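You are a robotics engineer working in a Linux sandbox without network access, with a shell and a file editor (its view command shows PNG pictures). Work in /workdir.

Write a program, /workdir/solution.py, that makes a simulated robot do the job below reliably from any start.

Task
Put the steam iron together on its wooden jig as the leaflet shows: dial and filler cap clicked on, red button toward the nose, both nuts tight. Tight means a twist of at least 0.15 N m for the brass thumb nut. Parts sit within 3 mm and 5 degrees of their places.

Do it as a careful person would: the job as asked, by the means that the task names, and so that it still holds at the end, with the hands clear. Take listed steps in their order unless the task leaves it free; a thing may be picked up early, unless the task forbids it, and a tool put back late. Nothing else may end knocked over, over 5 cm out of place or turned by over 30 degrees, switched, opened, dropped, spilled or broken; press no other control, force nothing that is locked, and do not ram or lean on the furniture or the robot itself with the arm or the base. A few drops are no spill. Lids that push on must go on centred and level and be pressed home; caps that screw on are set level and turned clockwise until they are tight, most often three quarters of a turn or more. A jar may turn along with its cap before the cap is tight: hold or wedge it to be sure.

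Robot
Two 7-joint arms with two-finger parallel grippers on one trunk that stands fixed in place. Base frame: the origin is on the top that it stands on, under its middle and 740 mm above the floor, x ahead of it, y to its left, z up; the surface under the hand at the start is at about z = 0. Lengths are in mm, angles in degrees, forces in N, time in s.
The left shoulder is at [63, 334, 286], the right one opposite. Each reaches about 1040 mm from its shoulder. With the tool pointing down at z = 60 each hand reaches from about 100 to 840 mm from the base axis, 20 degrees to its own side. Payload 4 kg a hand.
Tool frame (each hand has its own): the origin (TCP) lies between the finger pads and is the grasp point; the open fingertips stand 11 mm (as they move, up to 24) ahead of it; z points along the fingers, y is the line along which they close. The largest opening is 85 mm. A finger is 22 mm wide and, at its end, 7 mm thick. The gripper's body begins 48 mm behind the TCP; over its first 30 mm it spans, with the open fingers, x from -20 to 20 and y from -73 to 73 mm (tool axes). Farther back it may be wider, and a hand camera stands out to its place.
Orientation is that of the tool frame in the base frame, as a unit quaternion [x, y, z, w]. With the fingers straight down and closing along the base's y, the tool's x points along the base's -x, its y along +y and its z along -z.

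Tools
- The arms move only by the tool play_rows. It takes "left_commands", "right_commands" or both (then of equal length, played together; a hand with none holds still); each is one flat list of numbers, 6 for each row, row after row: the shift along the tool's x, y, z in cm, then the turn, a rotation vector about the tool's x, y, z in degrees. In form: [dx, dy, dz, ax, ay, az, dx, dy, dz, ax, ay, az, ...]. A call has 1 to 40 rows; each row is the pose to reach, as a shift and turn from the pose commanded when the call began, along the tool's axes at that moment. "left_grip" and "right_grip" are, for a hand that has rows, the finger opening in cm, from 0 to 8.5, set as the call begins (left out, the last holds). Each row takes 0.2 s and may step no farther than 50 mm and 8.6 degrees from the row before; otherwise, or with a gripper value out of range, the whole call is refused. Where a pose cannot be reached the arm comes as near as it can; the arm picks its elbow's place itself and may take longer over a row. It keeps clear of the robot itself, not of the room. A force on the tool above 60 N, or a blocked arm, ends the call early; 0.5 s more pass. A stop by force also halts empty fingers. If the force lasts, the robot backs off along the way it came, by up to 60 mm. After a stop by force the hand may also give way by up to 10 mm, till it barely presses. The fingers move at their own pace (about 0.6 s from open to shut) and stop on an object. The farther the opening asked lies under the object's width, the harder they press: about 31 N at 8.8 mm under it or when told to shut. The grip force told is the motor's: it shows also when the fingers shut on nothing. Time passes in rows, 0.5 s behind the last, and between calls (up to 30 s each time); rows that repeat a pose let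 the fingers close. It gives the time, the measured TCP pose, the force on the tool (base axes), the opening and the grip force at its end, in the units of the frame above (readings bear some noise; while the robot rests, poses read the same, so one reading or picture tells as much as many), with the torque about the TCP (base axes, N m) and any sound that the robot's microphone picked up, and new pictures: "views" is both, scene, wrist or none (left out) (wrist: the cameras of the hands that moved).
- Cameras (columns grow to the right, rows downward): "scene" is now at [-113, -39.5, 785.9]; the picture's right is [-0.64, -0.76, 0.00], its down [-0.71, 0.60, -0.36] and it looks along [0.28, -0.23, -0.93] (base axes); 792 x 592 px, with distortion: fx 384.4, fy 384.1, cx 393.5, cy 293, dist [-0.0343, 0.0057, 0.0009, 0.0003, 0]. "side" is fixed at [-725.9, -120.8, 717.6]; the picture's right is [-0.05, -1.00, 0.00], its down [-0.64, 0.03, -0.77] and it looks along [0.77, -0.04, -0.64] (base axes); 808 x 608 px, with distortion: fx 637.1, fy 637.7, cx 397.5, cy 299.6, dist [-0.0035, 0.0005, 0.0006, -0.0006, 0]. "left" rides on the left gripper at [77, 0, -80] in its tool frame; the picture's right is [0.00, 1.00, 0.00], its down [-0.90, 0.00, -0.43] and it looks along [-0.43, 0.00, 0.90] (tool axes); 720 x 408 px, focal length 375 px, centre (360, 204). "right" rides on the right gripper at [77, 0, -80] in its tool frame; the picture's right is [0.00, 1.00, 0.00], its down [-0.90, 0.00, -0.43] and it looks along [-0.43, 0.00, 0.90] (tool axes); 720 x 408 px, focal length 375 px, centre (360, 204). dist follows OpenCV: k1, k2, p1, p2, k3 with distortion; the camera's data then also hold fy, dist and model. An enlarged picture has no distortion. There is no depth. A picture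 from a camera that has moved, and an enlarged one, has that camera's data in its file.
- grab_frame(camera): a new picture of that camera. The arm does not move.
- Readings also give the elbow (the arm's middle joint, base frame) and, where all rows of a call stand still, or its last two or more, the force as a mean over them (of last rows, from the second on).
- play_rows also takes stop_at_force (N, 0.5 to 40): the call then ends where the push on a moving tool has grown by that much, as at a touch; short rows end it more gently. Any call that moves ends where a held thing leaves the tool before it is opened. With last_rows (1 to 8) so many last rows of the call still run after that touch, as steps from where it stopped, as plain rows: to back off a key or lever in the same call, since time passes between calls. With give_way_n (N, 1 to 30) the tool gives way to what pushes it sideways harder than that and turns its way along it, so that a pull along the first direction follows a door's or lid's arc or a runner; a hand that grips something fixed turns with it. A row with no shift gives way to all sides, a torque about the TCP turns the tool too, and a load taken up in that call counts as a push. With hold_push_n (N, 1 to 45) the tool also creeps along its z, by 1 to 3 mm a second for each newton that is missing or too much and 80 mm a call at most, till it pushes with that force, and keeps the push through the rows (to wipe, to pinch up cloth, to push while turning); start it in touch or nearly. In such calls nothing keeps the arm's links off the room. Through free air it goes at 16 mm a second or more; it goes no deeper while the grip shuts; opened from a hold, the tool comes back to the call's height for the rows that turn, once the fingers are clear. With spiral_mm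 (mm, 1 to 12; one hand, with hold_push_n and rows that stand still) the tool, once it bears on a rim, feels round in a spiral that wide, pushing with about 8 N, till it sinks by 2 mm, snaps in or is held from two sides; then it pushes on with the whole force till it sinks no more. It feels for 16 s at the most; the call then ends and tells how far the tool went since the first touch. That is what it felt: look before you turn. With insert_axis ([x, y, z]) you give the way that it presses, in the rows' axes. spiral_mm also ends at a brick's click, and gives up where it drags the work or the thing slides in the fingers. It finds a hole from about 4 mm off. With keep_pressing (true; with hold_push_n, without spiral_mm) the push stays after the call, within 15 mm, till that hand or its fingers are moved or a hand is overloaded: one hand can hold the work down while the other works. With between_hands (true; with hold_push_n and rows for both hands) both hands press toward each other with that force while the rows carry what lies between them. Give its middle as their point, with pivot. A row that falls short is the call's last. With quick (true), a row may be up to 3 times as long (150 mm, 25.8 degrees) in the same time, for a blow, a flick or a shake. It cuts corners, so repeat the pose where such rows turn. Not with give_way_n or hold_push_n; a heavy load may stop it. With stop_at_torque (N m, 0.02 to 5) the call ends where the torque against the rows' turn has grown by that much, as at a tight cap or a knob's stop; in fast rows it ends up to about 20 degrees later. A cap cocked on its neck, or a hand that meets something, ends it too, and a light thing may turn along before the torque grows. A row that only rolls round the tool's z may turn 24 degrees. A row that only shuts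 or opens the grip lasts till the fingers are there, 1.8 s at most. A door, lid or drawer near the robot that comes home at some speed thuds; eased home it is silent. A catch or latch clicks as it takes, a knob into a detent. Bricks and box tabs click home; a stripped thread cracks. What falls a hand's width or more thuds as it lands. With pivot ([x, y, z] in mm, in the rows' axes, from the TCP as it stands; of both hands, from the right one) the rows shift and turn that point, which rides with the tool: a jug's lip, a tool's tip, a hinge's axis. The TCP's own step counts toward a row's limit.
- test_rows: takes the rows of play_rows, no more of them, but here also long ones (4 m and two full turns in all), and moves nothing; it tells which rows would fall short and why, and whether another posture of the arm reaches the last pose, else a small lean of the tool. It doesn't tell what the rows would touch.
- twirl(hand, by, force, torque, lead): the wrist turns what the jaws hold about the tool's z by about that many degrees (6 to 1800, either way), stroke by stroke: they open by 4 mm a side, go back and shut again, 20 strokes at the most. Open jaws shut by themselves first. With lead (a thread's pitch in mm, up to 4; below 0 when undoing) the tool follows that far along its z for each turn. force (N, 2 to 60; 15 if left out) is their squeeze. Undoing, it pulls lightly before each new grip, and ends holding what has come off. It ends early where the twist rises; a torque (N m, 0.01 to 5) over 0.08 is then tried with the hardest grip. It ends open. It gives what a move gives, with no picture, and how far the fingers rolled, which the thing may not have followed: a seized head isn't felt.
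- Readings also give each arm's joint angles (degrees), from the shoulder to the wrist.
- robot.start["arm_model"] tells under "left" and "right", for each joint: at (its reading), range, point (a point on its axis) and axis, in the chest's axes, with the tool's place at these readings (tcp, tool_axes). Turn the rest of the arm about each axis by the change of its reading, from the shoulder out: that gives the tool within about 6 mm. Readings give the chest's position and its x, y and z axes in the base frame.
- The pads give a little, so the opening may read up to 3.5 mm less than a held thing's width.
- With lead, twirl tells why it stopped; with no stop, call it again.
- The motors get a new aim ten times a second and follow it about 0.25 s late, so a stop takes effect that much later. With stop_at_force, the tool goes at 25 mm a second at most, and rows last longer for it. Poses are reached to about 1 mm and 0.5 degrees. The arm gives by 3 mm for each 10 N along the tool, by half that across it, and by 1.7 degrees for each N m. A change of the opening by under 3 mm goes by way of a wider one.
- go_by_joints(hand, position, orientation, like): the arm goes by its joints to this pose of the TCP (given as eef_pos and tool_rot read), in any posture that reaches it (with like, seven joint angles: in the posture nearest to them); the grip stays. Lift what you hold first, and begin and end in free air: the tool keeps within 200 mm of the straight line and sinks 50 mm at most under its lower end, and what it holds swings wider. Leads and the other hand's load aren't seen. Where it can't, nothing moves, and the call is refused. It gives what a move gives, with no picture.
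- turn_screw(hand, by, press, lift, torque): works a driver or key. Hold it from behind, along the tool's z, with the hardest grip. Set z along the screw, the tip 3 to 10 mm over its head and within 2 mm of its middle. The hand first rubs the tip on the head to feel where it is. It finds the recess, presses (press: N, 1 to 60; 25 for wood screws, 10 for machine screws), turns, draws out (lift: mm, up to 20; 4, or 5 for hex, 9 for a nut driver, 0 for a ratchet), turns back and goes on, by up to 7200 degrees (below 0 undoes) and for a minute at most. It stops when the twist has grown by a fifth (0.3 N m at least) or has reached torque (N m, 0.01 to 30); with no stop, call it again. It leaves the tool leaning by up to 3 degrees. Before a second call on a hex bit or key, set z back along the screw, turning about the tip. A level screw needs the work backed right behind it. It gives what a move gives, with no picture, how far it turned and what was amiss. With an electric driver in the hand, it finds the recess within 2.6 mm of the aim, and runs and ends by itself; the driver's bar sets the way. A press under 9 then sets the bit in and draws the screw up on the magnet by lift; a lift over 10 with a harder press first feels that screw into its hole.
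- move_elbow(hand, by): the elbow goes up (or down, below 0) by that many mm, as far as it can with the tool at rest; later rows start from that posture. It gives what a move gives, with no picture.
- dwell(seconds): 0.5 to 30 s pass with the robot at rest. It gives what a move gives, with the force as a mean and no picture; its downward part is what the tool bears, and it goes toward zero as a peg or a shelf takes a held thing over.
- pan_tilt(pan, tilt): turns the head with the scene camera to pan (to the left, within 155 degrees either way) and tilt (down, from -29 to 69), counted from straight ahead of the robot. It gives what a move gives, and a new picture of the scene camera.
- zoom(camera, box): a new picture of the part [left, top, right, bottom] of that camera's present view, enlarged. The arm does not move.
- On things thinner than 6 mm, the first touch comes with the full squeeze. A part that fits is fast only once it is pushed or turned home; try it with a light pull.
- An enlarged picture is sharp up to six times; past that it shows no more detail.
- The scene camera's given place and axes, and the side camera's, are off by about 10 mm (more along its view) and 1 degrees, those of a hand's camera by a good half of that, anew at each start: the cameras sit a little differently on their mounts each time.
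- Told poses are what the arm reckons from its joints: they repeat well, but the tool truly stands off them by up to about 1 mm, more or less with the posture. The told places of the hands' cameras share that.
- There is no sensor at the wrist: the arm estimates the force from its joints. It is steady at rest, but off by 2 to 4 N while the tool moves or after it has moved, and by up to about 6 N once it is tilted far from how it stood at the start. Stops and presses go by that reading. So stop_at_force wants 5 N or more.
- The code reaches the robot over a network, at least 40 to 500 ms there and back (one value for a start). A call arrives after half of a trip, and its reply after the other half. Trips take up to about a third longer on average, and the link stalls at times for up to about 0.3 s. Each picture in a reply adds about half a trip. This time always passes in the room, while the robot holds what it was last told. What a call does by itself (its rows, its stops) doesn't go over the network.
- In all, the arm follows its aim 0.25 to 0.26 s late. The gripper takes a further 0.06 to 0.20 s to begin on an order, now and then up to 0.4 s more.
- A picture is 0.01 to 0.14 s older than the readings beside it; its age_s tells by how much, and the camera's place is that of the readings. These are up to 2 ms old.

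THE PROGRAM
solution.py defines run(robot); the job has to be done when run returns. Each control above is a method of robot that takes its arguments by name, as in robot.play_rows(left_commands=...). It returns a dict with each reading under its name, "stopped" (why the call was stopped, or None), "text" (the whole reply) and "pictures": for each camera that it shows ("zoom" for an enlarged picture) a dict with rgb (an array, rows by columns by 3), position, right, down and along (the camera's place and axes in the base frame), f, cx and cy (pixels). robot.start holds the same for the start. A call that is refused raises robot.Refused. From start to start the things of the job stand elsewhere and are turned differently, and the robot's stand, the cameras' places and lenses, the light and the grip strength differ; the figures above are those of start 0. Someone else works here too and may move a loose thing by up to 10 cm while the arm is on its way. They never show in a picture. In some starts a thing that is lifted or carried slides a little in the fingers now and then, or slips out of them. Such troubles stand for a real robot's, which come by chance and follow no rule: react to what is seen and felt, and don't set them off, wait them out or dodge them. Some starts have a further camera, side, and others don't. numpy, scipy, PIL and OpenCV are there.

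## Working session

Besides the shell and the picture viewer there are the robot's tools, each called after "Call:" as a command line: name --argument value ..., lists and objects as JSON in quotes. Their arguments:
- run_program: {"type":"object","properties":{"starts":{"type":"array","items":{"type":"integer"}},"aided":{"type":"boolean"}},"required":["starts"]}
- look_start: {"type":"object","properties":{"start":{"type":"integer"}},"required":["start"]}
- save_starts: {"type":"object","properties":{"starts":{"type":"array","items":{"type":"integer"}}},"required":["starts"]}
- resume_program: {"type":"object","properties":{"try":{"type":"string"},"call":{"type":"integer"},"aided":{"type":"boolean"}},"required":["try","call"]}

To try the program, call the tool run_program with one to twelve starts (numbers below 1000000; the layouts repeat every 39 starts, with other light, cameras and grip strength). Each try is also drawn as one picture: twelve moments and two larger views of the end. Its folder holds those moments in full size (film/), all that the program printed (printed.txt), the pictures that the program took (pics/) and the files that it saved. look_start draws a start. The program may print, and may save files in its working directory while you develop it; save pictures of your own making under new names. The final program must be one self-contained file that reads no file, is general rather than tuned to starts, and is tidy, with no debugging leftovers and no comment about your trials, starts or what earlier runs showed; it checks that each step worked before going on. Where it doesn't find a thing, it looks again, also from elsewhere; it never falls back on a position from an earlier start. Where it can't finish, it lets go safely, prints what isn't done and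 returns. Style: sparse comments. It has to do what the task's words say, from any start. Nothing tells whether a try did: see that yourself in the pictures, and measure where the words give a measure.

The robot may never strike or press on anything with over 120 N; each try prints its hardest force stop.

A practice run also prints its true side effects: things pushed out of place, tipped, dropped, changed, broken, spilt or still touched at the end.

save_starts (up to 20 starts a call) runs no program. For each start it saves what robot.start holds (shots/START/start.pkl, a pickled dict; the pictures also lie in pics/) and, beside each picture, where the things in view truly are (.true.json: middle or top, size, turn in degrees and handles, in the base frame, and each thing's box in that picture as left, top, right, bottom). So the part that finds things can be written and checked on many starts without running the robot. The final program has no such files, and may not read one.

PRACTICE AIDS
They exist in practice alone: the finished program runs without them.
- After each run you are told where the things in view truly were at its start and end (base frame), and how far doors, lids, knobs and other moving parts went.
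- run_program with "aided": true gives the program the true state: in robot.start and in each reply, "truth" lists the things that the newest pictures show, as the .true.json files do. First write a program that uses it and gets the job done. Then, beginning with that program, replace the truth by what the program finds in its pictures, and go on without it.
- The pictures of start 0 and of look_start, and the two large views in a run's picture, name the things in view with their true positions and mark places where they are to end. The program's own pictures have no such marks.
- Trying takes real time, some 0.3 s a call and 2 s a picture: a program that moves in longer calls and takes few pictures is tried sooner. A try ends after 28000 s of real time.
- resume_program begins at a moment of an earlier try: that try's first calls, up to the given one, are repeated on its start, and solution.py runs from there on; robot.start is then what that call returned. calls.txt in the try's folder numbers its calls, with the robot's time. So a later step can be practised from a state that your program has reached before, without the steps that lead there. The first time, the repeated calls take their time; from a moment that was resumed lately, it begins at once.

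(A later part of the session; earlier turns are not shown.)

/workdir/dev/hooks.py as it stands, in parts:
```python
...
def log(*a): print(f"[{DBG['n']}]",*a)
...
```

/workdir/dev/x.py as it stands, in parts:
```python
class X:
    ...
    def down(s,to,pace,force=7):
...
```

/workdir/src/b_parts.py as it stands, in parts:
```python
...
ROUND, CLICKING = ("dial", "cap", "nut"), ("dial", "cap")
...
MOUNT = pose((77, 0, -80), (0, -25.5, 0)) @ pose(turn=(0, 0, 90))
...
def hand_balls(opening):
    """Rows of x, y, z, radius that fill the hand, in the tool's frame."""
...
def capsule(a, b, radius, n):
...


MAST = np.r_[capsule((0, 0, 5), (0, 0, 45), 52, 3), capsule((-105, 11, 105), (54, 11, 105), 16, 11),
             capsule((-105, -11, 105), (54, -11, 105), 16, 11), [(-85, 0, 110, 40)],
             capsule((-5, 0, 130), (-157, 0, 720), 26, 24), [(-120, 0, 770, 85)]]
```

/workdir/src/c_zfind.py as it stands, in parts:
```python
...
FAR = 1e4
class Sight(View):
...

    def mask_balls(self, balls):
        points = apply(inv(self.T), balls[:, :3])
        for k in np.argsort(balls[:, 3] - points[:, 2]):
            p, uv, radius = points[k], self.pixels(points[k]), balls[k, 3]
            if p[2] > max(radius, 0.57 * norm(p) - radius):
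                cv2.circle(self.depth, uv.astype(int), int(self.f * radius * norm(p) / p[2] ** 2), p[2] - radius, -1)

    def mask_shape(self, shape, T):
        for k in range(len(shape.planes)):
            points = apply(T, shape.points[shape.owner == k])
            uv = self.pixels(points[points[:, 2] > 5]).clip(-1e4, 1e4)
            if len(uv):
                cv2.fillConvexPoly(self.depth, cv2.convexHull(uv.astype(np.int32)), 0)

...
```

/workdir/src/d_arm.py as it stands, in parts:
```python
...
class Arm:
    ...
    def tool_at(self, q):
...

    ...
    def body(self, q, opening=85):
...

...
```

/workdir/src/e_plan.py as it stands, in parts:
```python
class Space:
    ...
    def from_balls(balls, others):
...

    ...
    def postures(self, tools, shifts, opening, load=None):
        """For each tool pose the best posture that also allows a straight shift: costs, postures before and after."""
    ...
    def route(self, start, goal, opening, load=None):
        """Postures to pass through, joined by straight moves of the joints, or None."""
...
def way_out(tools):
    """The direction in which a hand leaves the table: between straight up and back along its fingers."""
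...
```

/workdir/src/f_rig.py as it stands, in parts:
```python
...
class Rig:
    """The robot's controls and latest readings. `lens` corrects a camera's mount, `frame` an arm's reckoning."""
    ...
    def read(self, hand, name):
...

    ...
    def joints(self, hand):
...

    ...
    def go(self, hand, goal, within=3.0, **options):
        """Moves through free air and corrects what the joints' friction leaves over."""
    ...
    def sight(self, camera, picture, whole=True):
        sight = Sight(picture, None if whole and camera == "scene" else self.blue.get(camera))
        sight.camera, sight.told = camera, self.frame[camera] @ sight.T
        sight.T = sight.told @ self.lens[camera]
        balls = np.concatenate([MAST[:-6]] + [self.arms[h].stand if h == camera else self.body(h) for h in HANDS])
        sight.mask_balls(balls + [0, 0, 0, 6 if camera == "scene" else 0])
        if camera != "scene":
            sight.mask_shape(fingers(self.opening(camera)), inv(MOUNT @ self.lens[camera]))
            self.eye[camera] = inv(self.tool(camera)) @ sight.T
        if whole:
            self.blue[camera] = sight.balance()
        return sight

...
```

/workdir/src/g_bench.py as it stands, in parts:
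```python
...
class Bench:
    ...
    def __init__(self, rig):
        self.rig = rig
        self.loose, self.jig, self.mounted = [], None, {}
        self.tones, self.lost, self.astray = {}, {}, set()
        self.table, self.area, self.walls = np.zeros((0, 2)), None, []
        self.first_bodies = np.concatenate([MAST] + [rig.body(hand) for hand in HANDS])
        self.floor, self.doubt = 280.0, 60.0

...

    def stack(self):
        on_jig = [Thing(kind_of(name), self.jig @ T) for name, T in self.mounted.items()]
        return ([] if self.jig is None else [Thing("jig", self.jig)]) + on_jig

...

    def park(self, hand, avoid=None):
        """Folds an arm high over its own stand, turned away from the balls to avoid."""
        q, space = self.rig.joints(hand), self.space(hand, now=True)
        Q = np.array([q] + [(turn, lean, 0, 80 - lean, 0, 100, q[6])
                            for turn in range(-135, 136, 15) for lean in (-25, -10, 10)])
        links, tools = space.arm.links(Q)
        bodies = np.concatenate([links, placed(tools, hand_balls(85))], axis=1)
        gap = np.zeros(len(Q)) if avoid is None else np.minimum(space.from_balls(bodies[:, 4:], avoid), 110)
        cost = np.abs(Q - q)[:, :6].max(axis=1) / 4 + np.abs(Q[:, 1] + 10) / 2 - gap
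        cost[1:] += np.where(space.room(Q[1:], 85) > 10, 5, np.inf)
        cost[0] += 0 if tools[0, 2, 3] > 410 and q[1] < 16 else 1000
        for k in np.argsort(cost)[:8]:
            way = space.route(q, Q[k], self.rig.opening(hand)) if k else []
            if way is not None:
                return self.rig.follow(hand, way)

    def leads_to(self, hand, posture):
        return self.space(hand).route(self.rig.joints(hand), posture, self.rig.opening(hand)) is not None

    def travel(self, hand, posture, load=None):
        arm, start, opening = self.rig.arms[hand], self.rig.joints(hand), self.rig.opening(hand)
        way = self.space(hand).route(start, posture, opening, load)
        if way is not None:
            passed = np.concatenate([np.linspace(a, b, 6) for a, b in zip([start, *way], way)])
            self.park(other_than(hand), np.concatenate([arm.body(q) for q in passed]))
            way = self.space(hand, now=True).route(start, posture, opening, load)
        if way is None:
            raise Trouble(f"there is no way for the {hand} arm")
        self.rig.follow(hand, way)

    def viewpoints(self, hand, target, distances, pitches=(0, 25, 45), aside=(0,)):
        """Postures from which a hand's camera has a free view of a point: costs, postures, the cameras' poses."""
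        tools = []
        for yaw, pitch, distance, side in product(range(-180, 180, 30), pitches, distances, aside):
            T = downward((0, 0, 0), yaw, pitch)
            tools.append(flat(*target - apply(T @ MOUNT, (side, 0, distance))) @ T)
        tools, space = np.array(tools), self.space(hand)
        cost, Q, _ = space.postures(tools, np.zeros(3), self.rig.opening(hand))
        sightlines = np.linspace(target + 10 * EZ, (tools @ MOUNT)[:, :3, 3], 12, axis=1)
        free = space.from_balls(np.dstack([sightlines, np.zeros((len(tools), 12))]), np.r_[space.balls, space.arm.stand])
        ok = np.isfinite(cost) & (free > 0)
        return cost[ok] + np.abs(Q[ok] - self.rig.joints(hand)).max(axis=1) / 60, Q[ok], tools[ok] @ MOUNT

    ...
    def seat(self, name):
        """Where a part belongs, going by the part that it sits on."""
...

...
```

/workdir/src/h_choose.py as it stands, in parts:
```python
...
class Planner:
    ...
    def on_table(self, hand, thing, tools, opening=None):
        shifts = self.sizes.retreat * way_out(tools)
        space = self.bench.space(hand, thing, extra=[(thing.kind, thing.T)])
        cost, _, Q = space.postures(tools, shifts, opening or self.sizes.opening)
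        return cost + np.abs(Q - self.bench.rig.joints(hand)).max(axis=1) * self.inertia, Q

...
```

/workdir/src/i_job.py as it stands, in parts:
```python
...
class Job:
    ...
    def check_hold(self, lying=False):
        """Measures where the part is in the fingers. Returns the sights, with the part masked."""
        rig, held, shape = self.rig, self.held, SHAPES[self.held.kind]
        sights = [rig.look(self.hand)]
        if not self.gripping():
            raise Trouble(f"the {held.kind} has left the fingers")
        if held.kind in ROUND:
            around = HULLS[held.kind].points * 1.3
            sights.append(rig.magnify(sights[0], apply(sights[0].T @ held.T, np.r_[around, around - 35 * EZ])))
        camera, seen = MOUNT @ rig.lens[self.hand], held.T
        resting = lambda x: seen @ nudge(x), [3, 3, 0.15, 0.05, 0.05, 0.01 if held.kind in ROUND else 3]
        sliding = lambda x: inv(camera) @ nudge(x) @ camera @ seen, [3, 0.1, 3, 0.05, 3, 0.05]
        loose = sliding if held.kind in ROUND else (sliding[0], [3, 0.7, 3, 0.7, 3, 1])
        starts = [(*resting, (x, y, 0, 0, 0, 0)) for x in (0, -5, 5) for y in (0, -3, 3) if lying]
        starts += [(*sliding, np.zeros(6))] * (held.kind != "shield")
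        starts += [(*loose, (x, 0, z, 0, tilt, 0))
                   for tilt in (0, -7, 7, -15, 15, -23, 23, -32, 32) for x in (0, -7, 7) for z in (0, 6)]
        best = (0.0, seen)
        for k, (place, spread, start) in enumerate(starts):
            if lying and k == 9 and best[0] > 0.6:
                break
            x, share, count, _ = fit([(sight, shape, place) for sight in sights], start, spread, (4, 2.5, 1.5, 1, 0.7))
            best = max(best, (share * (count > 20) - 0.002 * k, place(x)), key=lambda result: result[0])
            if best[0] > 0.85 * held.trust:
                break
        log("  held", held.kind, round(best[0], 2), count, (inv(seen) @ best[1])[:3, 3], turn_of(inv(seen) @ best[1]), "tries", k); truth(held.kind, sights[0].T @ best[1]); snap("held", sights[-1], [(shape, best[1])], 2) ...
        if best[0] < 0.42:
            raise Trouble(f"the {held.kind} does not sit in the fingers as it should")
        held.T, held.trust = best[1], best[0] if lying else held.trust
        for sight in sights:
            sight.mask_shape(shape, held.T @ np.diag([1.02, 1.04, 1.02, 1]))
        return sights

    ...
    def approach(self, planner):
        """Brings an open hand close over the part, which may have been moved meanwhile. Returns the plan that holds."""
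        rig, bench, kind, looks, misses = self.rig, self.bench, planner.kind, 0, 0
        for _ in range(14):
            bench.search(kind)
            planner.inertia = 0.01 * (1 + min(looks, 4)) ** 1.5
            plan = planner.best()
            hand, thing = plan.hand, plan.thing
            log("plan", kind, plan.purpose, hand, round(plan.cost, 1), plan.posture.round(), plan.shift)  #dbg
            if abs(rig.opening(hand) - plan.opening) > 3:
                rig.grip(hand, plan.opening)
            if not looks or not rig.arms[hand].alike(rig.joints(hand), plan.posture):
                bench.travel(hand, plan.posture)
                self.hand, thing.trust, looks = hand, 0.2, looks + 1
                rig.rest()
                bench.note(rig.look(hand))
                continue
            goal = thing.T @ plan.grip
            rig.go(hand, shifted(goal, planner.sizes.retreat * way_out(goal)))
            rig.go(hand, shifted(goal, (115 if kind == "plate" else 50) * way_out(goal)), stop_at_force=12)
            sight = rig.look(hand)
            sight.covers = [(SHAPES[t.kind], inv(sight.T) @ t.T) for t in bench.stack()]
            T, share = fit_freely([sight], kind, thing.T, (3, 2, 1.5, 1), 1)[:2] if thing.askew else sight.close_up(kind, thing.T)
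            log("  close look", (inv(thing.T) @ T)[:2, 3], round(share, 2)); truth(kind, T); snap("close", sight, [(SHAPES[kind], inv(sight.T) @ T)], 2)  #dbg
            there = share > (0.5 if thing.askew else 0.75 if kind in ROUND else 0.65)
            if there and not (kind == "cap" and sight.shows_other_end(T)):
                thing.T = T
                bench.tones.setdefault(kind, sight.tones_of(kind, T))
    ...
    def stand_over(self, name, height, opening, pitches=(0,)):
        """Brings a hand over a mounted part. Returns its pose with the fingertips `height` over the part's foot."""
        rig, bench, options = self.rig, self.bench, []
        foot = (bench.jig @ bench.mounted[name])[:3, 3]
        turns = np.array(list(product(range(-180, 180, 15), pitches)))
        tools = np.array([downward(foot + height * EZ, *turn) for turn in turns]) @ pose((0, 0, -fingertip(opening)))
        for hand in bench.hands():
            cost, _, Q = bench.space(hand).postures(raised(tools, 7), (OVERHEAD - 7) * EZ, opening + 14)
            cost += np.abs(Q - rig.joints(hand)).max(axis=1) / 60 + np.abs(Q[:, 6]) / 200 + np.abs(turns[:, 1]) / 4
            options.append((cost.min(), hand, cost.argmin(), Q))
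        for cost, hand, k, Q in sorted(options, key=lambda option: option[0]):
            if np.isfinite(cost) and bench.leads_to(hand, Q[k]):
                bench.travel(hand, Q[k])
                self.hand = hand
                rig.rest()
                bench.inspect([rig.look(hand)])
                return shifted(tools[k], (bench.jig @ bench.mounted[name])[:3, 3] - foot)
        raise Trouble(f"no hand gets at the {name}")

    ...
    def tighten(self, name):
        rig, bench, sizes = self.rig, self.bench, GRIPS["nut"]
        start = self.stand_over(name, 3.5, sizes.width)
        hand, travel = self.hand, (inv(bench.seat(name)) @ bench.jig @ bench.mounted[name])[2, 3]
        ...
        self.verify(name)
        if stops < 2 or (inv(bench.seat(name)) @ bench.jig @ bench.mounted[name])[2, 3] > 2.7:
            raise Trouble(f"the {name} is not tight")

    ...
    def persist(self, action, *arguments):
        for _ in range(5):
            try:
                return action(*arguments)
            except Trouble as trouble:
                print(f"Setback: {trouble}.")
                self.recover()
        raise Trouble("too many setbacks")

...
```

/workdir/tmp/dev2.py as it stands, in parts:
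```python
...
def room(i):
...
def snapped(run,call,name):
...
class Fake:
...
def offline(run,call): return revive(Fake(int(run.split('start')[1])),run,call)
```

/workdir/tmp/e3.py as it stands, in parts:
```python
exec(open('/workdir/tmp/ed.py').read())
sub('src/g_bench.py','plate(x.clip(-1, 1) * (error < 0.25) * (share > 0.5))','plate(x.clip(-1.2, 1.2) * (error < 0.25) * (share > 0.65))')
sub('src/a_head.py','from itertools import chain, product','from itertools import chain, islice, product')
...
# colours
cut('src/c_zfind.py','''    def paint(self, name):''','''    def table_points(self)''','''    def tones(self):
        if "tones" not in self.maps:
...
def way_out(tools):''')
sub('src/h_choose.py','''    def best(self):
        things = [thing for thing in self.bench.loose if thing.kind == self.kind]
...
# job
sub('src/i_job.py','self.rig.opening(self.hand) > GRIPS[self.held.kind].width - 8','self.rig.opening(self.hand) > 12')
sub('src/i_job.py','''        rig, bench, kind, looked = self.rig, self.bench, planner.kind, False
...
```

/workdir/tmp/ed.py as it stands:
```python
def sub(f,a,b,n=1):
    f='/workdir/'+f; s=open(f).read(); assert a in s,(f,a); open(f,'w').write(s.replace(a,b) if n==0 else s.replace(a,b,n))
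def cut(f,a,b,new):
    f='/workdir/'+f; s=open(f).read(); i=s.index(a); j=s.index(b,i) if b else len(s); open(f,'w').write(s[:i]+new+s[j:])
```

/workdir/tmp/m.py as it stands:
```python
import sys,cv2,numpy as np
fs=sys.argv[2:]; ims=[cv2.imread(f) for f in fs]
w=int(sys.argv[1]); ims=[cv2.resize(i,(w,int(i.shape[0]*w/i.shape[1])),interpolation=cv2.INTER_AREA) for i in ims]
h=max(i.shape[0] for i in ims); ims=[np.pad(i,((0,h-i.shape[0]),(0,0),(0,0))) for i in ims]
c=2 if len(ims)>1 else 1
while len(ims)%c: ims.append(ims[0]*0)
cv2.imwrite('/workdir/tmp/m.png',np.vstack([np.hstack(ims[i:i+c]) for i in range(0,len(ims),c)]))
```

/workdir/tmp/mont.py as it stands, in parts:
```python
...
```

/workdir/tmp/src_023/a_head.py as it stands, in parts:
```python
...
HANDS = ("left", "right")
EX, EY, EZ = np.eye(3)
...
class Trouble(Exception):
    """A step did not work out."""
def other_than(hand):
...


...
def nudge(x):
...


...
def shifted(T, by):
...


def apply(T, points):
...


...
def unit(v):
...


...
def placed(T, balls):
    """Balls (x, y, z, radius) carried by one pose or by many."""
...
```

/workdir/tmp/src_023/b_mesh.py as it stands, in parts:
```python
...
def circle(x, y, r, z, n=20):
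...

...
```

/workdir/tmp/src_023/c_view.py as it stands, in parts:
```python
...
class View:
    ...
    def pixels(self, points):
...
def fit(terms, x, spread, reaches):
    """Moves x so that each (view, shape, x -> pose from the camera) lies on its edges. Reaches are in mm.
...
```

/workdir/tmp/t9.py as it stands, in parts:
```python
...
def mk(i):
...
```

```bash
cd /workdir && cat > tmp/q5.py <<'E'
exec(open('/workdir/tmp/dev2.py').read())
for k,(run,c) in enumerate((('024_start39',366),('024_start57',249),('024_start57',253))):
    s,it=snapped(run,c,'held'); img=s.rgb[...,::-1].copy(); img[s.depth==0]//=3; cv2.imwrite(f'/workdir/tmp/a{k}.png',img)
    print(s.T[:3,3],s.T[:3,2],s.f)
E
python tmp/q5.py; python tmp/m.py 500 tmp/a0.png tmp/a1.png tmp/a2.png
```

```text
[ 247.47 -250.91  227.57] [-0.6  0.  -0.8] 938.4
[ 202.31 -241.48  108.52] [-0.33  0.28 -0.9 ] 887.9
[ 202.4  -241.09  238.62] [-0.33  0.28 -0.9 ] 1100.4
```

View /workdir/tmp/m.png

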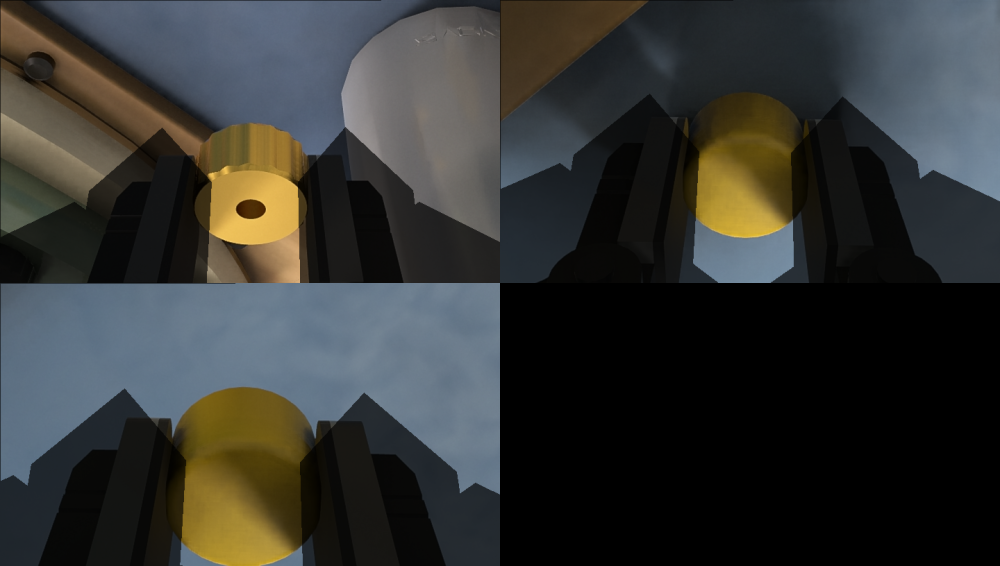

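```bash
cd /workdir && cp -r src tmp/src_024 && cat > tmp/e1.py <<'E'
exec(open('/workdir/tmp/ed.py').read())
cut('src/c_zfind.py','    def mask_balls','    def mask_shape','''    def mask_balls(self, balls):
        centres, radii = apply(inv(self.T), balls[:, :3]), balls[:, 3]
        for k in np.argsort(radii - centres[:, 2]):
            way, angle = unit(centres[k]), np.arcsin(min(radii[k] / norm(centres[k]), 1))
            if way[2] > 0.1 and angle < 1:
                side = unit(np.cross(EY, way))
                rays = circle(0, 0, np.sin(angle), np.cos(angle)) @ [side, np.cross(way, side), way]
                rim = cv2.convexHull(self.pixels(10 * rays).astype(np.int32))
                cv2.fillConvexPoly(self.depth, rim, max(centres[k, 2] - radii[k], 0))

''')
E
cat > tmp/q5.py <<'E'
exec(open('/workdir/tmp/dev2.py').read())
tag=sys.argv[1]
for k,(run,c,kk) in enumerate((('024_start39',366,None),('024_start57',249,None),('024_start57',253,None))):
    kk=max(int(os.path.basename(f)[1:-4]) for f in glob.glob(f'/workdir/runs/{run}/k*.pkl') if int(os.path.basename(f)[1:-4])<c)
    j=offline(run,kk); r=j.rig
    s,it=snapped(run,c,'held'); s.depth[:]=FAR
    t=time.time(); s.mask_balls(np.concatenate([MAST[:-6],r.arms['left'].stand,r.body('right')])); t=time.time()-t
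    img=s.rgb[...,::-1].copy(); img[s.depth<FAR,0]=255; img[s.depth<125]//=3; cv2.imwrite(f'/workdir/tmp/{tag}{k}.png',img); print(round(t,3),s.depth.min())
E
python tmp/q5.py a; python tmp/e1.py; python tmp/q5.py b; python tmp/m.py 500 tmp/a0.png tmp/b0.png tmp/a1.png tmp/b1.png tmp/a2.png tmp/b2.png
```

```text
0.003 4.3476415
0.002 1.6048818
0.002 1.8279442
0.012 142.74023
0.007 10000.0
0.008 10000.0
```

View /workdir/tmp/m.png

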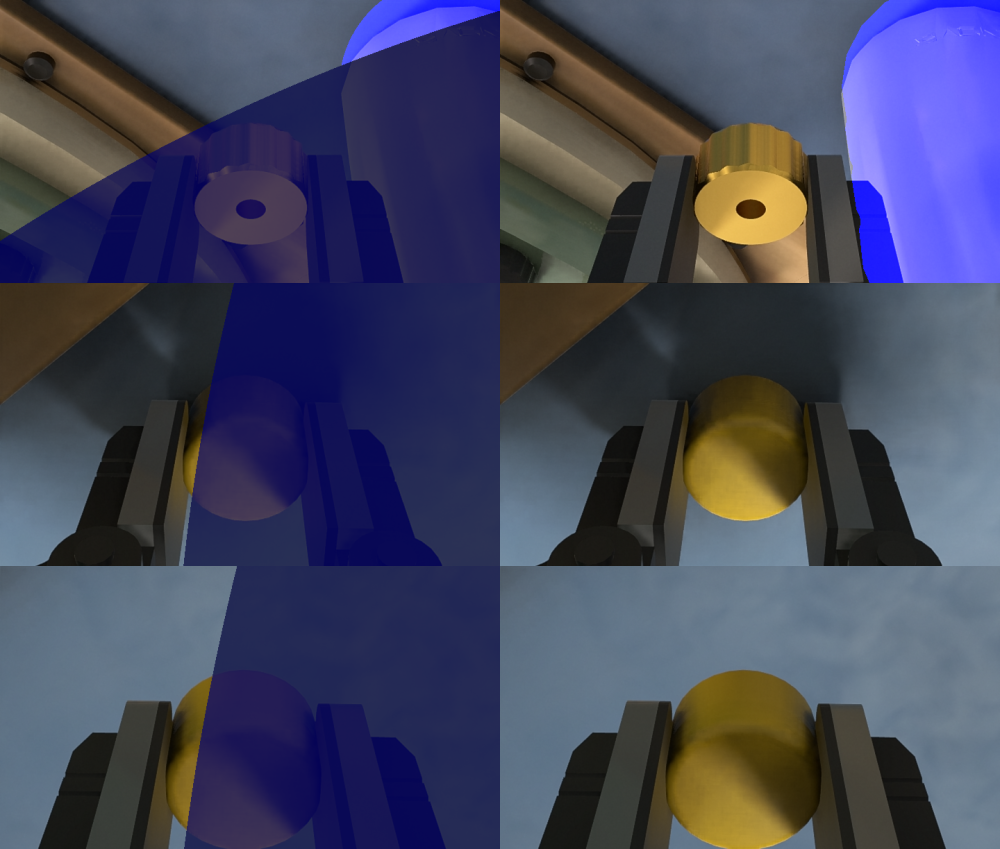

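```bash
cd /workdir && cat > tmp/q6.py <<'E'
exec(open('/workdir/tmp/dev2.py').read())
for k,i in enumerate((0,5,12,20,27,33)):
    r=Rig(Fake(i)); s=r.sight('scene',r.state['pictures']['scene'])
    img=s.rgb[...,::-1].copy(); img[s.depth<FAR,2]=255; cv2.imwrite(f'/workdir/tmp/a{k}.png',img)
E
python tmp/q6.py; python tmp/m.py 700 tmp/a[0-5].png
```

```text
(no output)
```

View /workdir/tmp/m.png

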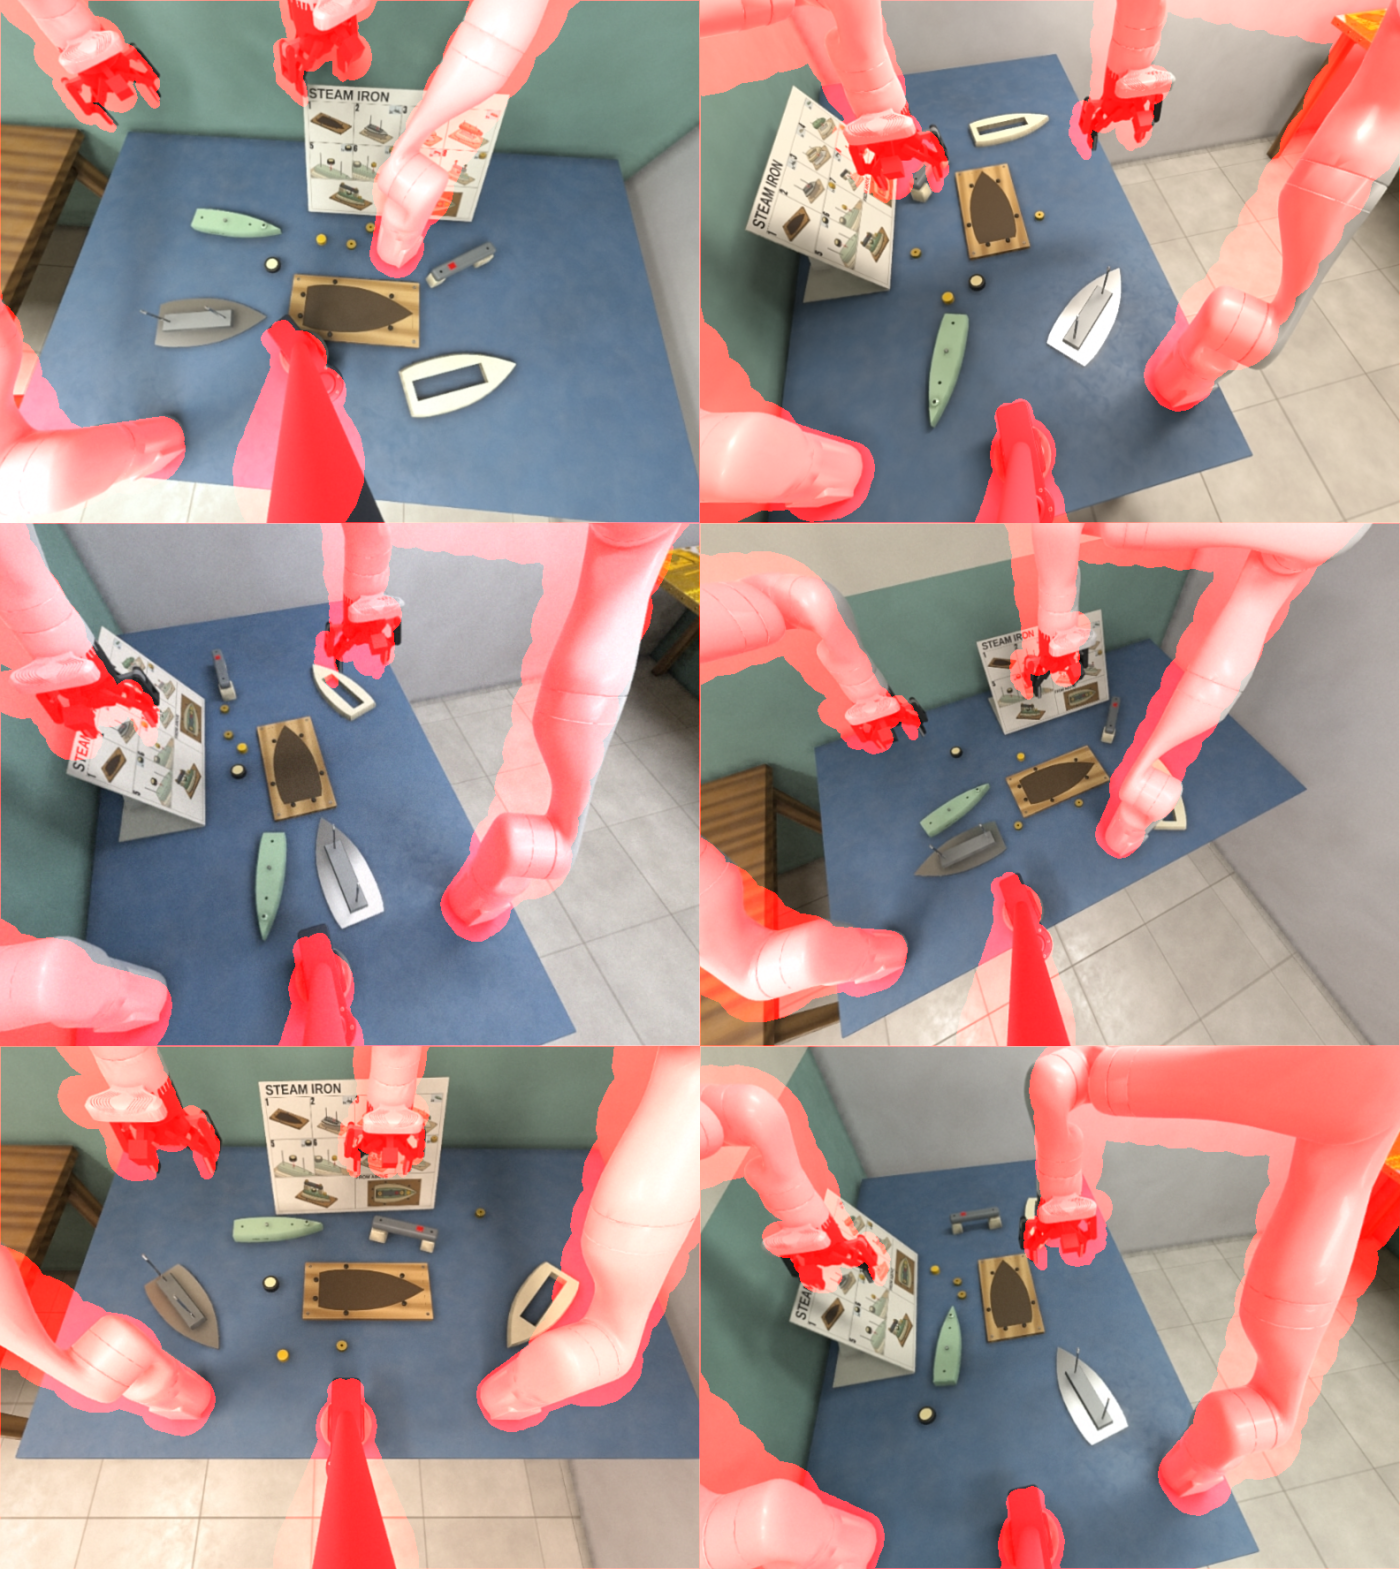

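```bash
cd /workdir && cat > tmp/e2.py <<'E'
exec(open('/workdir/tmp/ed.py').read())
sub('src/f_rig.py','6 if camera == "scene" else 0','8 if camera == "scene" else 0')
cut('src/i_job.py','        camera, seen = MOUNT @ rig.lens','        log("  held"','''        camera, seen = MOUNT @ rig.lens[self.hand], held.T
        resting = lambda x: seen @ nudge(x), [3, 3, 0.15, 0.05, 0.05, 0.01 if held.kind in ROUND else 3]
        sliding = lambda x: inv(camera) @ nudge(x) @ camera @ seen, [3, 0.1, 3, 0.05, 3, 0.05]
        loose = sliding if held.kind in ROUND else (sliding[0], [3, 0.7, 3, 0.7, 3, 1])
        usual = (*(loose if held.kind == "shield" else sliding), np.zeros(6))
        starts = [(*resting, (x, y, 0, 0, 0, 0)) for x in (0, -5, 5) for y in (0, -3, 3) if lying] + [usual]
        starts += [(*loose, (x, 0, z, 0, tilt, 0))
                   for tilt in (0, -7, 7, -15, 15, -23, 23, -32, 32) for x in (0, -7, 7) for z in (0, 6)]

        def attempt(place, spread, start, reaches, handicap):
            x, share, count, _ = fit([(sight, shape, place) for sight in sights], start, spread, reaches)
            return share * (count > 20) - handicap, place(x)

        # A wide search can be drawn off by edges in the background, so it has to beat a narrow one.
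        best = (0.0, seen) if lying else attempt(*usual, (1, 0.7), -0.01)
        for k, start in enumerate(starts):
            if lying and k == 9 and best[0] > 0.6:
                break
            best = max(best, attempt(*start, (4, 2.5, 1.5, 1, 0.7), 0.002 * k), key=lambda result: result[0])
            if best[0] > 0.85 * held.trust:
                break
''')
sub('src/i_job.py','round(best[0], 2), count, (inv(seen)','round(best[0], 2), (inv(seen)')
cut('src/g_bench.py','    def park(','    def viewpoints','''    def park(self, hand, avoid=None):
        """Folds an arm high over its own stand, turned away from the balls to avoid or raised over them."""
        q, space = self.rig.joints(hand), self.space(hand, now=True)
        Q = np.array([q] + [(turn, lean, 0, slope - lean, 0, 100, q[6])
                            for turn, lean, slope in product(range(-135, 136, 15), (-25, -10, 10), (80, 50, 30))])
        links, tools = space.arm.links(Q)
        bodies = np.concatenate([links, placed(tools, hand_balls(85))], axis=1)
        gap = np.zeros(len(Q)) if avoid is None else np.minimum(space.from_balls(bodies[:, 4:], avoid), 110)
        cost = np.abs(Q - q)[:, :6].max(axis=1) / 4 + np.abs(Q[:, 1] + 10) / 2 - gap - 2 * np.minimum(gap, 45)
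        cost[1:] += np.where(space.room(Q[1:], 85) > 10, 5, np.inf) + np.maximum(tools[1:, 2, 3] - 550, 0) / 5
        cost[0] += 0 if tools[0, 2, 3] > 410 and q[1] < 16 else 1000
        for k in np.argsort(cost)[:8]:
            way = space.route(q, Q[k], self.rig.opening(hand)) if k else []
            if way is not None:
                return self.rig.follow(hand, way)

    def make_way(self, hand, postures):
        """Gets the other arm out of the way of postures of this one."""
        self.park(other_than(hand), np.concatenate([self.rig.arms[hand].body(q) for q in postures]))
        if self.space(hand, now=True).room(postures[-1], self.rig.opening(hand))[0] < 0:
            raise Trouble(f"there is no room for the {hand} arm")

    def leads_to(self, hand, posture):
        return self.space(hand).route(self.rig.joints(hand), posture, self.rig.opening(hand)) is not None

    def travel(self, hand, posture, load=None):
        start, opening = self.rig.joints(hand), self.rig.opening(hand)
        way = self.space(hand).route(start, posture, opening, load)
        if way is not None:
            self.make_way(hand, np.concatenate([np.linspace(a, b, 6) for a, b in zip([start, *way], way)]))
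            way = self.space(hand, now=True).route(start, posture, opening, load)
        if way is None:
            raise Trouble(f"there is no way for the {hand} arm")
        self.rig.follow(hand, way)

''')
sub('src/i_job.py','''            goal = thing.T @ plan.grip
            rig.go(hand, shifted(goal, planner.sizes.retreat * way_out(goal)))
            rig.go(hand, shifted(goal, (115''','''            bench.make_way(hand, [rig.joints(hand), plan.posture])
            goal = thing.T @ plan.grip
            rig.go(hand, shifted(goal, planner.sizes.retreat * way_out(goal)))
            rig.go(hand, shifted(goal, (115''')
sub('src/i_job.py','''            hand, thing = plan.hand, plan.thing
            log("plan"''','''            hand, thing = plan.hand, plan.thing
            self.hand = hand
            log("plan"''')
sub('src/i_job.py','self.hand, thing.trust, looks = hand, 0.2, looks + 1','thing.trust, looks = 0.2, looks + 1')
sub('src/g_bench.py','''        self.tones, self.lost, self.astray = {}, {}, set()
''','''        self.tones, self.lost, self.astray, self.setbacks = {}, {}, set(), Counter()
''')
sub('src/g_bench.py','''    def stack(self):''','''    def reluctance(self, hand):
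        """After repeated setbacks with one hand, the other is worth a detour."""
        return 8 * max(self.setbacks[hand] - 1, 0)

    def stack(self):''')
sub('src/h_choose.py','''        return cost + np.abs(Q - self.bench.rig.joints(hand)).max(axis=1) * self.inertia, Q''',
'''        cost += np.abs(Q - self.bench.rig.joints(hand)).max(axis=1) * self.inertia
        return cost + self.bench.reluctance(hand), Q''')
sub('src/i_job.py','''            options.append((cost.min(), hand, cost.argmin(), Q))''','''            options.append((cost.min() + bench.reluctance(hand), hand, cost.argmin(), Q))''')
sub('src/i_job.py','''                bench.travel(hand, Q[k])
                self.hand = hand
''','''                self.hand = hand
                bench.travel(hand, Q[k])
''')
sub('src/i_job.py','''        for _ in range(5):
            try:
                return action(*arguments)
            except Trouble as trouble:
                print(f"Setback: {trouble}.")
''','''        self.bench.setbacks.clear()
        for _ in range(7):
            try:
                return action(*arguments)
            except Trouble as trouble:
                print(f"Setback: {trouble}.")
                self.bench.setbacks[self.hand] += 1
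''')
sub('src/i_job.py','''        if stops < 2 or (inv(bench.seat(name)) @ bench.jig @ bench.mounted[name])[2, 3] > 2.7:
''','''        # A nut that stops early may only be cocked, so it then has to be seen right down.
        if stops < 2 or (inv(bench.seat(name)) @ bench.jig @ bench.mounted[name])[2, 3] > (4.5 if rolled > 1700 else 2.7):
''')
E
python tmp/e2.py && tmp/build.sh dev dev/main.py && cat > tmp/q7.py <<'E'
exec(open('/workdir/tmp/dev2.py').read())
j=offline('024_start70',167); r,b=j.rig,j.bench
def follow(hand,way):
    for q in way: print('  follow',hand,q,r.arms[hand].tool_at(q)[:3,3]); r.state[hand+'_joint angles']=list(q)
r.follow=follow
r.state['right_joint angles']=[67,51,0,55,0,74,-9]
q=np.array([73.07,55.89,0,44.14,0,79.98,-21.36])
t=time.time(); b.make_way('right',[r.joints('right'),q]); print(time.time()-t,b.space('right',now=True).room(q,80))
b.make_way('right',[r.joints('right'),q])
b.park('left')
E
python tmp/q7.py; cat tmp/t9.sh; cat tmp/t9.py
```

```text
2122 solution.py
  follow left [  0.  -10.    0.   60.    0.  100.  139.5] [382.48 328.76 634.11]
0.16109824180603027 [54.67]
cd /workdir; export OMP_NUM_THREADS=1; (python tmp/t9.py $(seq 0 2 38) > tmp/a.txt 2>&1 &  python tmp/t9.py $(seq 1 2 38) > tmp/b.txt 2>&1; wait); cat tmp/a.txt tmp/b.txt | sort -n | python -c "
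import sys,re
for l in sys.stdin:
    w=l.split(); r=[x for x in w[1:] if not re.fullmatch(r'\w\w:[LR]\d|\ds',x)]
    if r: print(w[0],*r,end=' | ')"
exec(open('/workdir/tmp/dev2.py').read())
class Fake:
    class Refused(Exception): pass
    def __init__(s,i): s.start=start(i)
def mk(i):
    s,arms,things,J,walls=room(i)
    rig=Rig(Fake(i)); b=Bench(rig); rig.calibrated=set(HANDS); rig.state.update({h+'_gripper_width':60 for h in HANDS}); b.floor=0; b.doubt=10
    b.jig=J; b.loose=[Thing(k,T) for k,T in things]
    b.table=np.array([apply(J,(x,y,0))[:2] for x in np.linspace(-710,690,40) for y in np.linspace(-370,480,30)])
    class S: table_points=lambda s:np.zeros((0,2))
    b.measure_table(S())
    return rig,b
if __name__=='__main__':
  for i in map(int,sys.argv[1:]) if len(sys.argv)>1 else range(39):
    rig,b=mk(i); t0=time.time(); out=[]
    for name in SEATS:
        o=''
        try:
            P=Planner(b,name)
            for it in range(4):
                p=P.best(); o+=f'{p.purpose[0] if p.purpose!="seat" else ""}{p.hand[0].upper()}{p.cost:.0f}'
                if p.purpose=='seat': break
                if p.purpose=='tow': p.thing.T=shifted(p.thing.T,p.shift); o+=f'[{lean_of(p.grip@np.diag([1,-1,-1,1])):.0f}]>'
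                else:
                    b.loose.remove(p.thing); T,q=P.resting_place(p.hand,inv(p.grip)); b.loose.append(Thing(P.kind,T)); o+='>'
            b.loose.remove(p.thing)
        except Trouble as e:
            o+='FAIL '+str(e); t=[t for t in b.loose if t.kind==kind_of(name)]
            if t: o+=f'@{t[0].T[:2,3]}{yaw_of(t[0].T):.0f}'; b.loose.remove(t[0])
        b.mounted[name]=inv(b.jig)@b.seat(name)
        if kind_of(name) in ROUND:
            nut='nut' in name; foot=b.seat(name)[:3,3]+(6 if nut else 1)*EZ; op=23.5 if nut else 0
            tools=np.array([downward(foot+(3.5 if nut else 16)*EZ,y,p) for y in range(-180,180,15) for p in ((0,) if nut else (0,10,-10,20,-20))])@pose((0,0,-fingertip(op)))
            if min(b.space(h).postures(raised(tools,7),(OVERHEAD-7)*EZ,op+14)[0].min() for h in HANDS)>3: o+='!stand'
        out.append(name[:2]+':'+o)
    print(i,' '.join(out),f'{time.time()-t0:.0f}s',flush=True)
```

```bash
cd /workdir && cat > tmp/q8.py <<'E'
__name__='x'
exec(open('/workdir/tmp/t9.py').read())
for i in range(39):
    rig,b=mk(i); b.floor=150; out=[]
    def follow(hand,way):
        for q in way: rig.state[hand+'_joint angles']=list(q)
    rig.follow=follow
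    for h in HANDS:
        b.park(h,capsule((0,0,600),b.jig[:3,3],150,8)); q=rig.joints(h); out.append(f'{q[0]:.0f},{q[1]:.0f},{q[1]+q[3]:.0f}')
    print(i,*out,end=' | ')
E
python tmp/q8.py
```

```text
0 15,10,80 15,-10,80 | 1 0,-10,80 0,-10,80 | 2 0,-10,80 0,-10,80 | 3 -30,10,80 0,-10,80 | 4 0,-10,80 0,-10,80 | 5 15,10,80 0,-10,80 | 6 0,-10,80 0,-10,80 | 7 0,-10,80 -105,10,80 | 8 0,-10,80 15,-10,80 | 9 0,-10,80 0,-10,80 | 10 -30,10,80 0,-10,80 | 11 15,10,80 0,-10,80 | 12 0,-10,80 0,-10,80 | 13 0,-10,80 -105,10,80 | 14 15,10,80 -45,10,80 | 15 0,-10,80 15,10,80 | 16 0,-10,80 -135,10,80 | 17 -30,10,80 0,-10,80 | 18 0,-10,80 0,-10,80 | 19 15,10,80 -60,10,80 | 20 15,10,80 30,-10,50 | 21 0,-10,80 0,-10,80 | 22 0,-10,80 0,-10,80 | 23 0,-10,80 0,-10,80 | 24 0,-10,80 0,-10,80 | 25 -30,10,80 0,-10,80 | 26 0,-10,80 0,-10,80 | 27 0,-10,80 0,-10,80 | 28 15,10,80 -45,10,80 | 29 0,-10,80 0,-10,80 | 30 0,-10,80 0,-10,80 | 31 0,-10,80 0,-10,80 | 32 15,10,80 -45,10,80 | 33 0,-10,80 0,-10,80 | 34 0,-10,80 -45,10,80 | 35 0,-10,80 0,-10,80 | 36 0,-10,80 0,-10,80 | 37 0,-10,80 15,-10,80 | 38 0,-10,80 0,-10,80 | 
```

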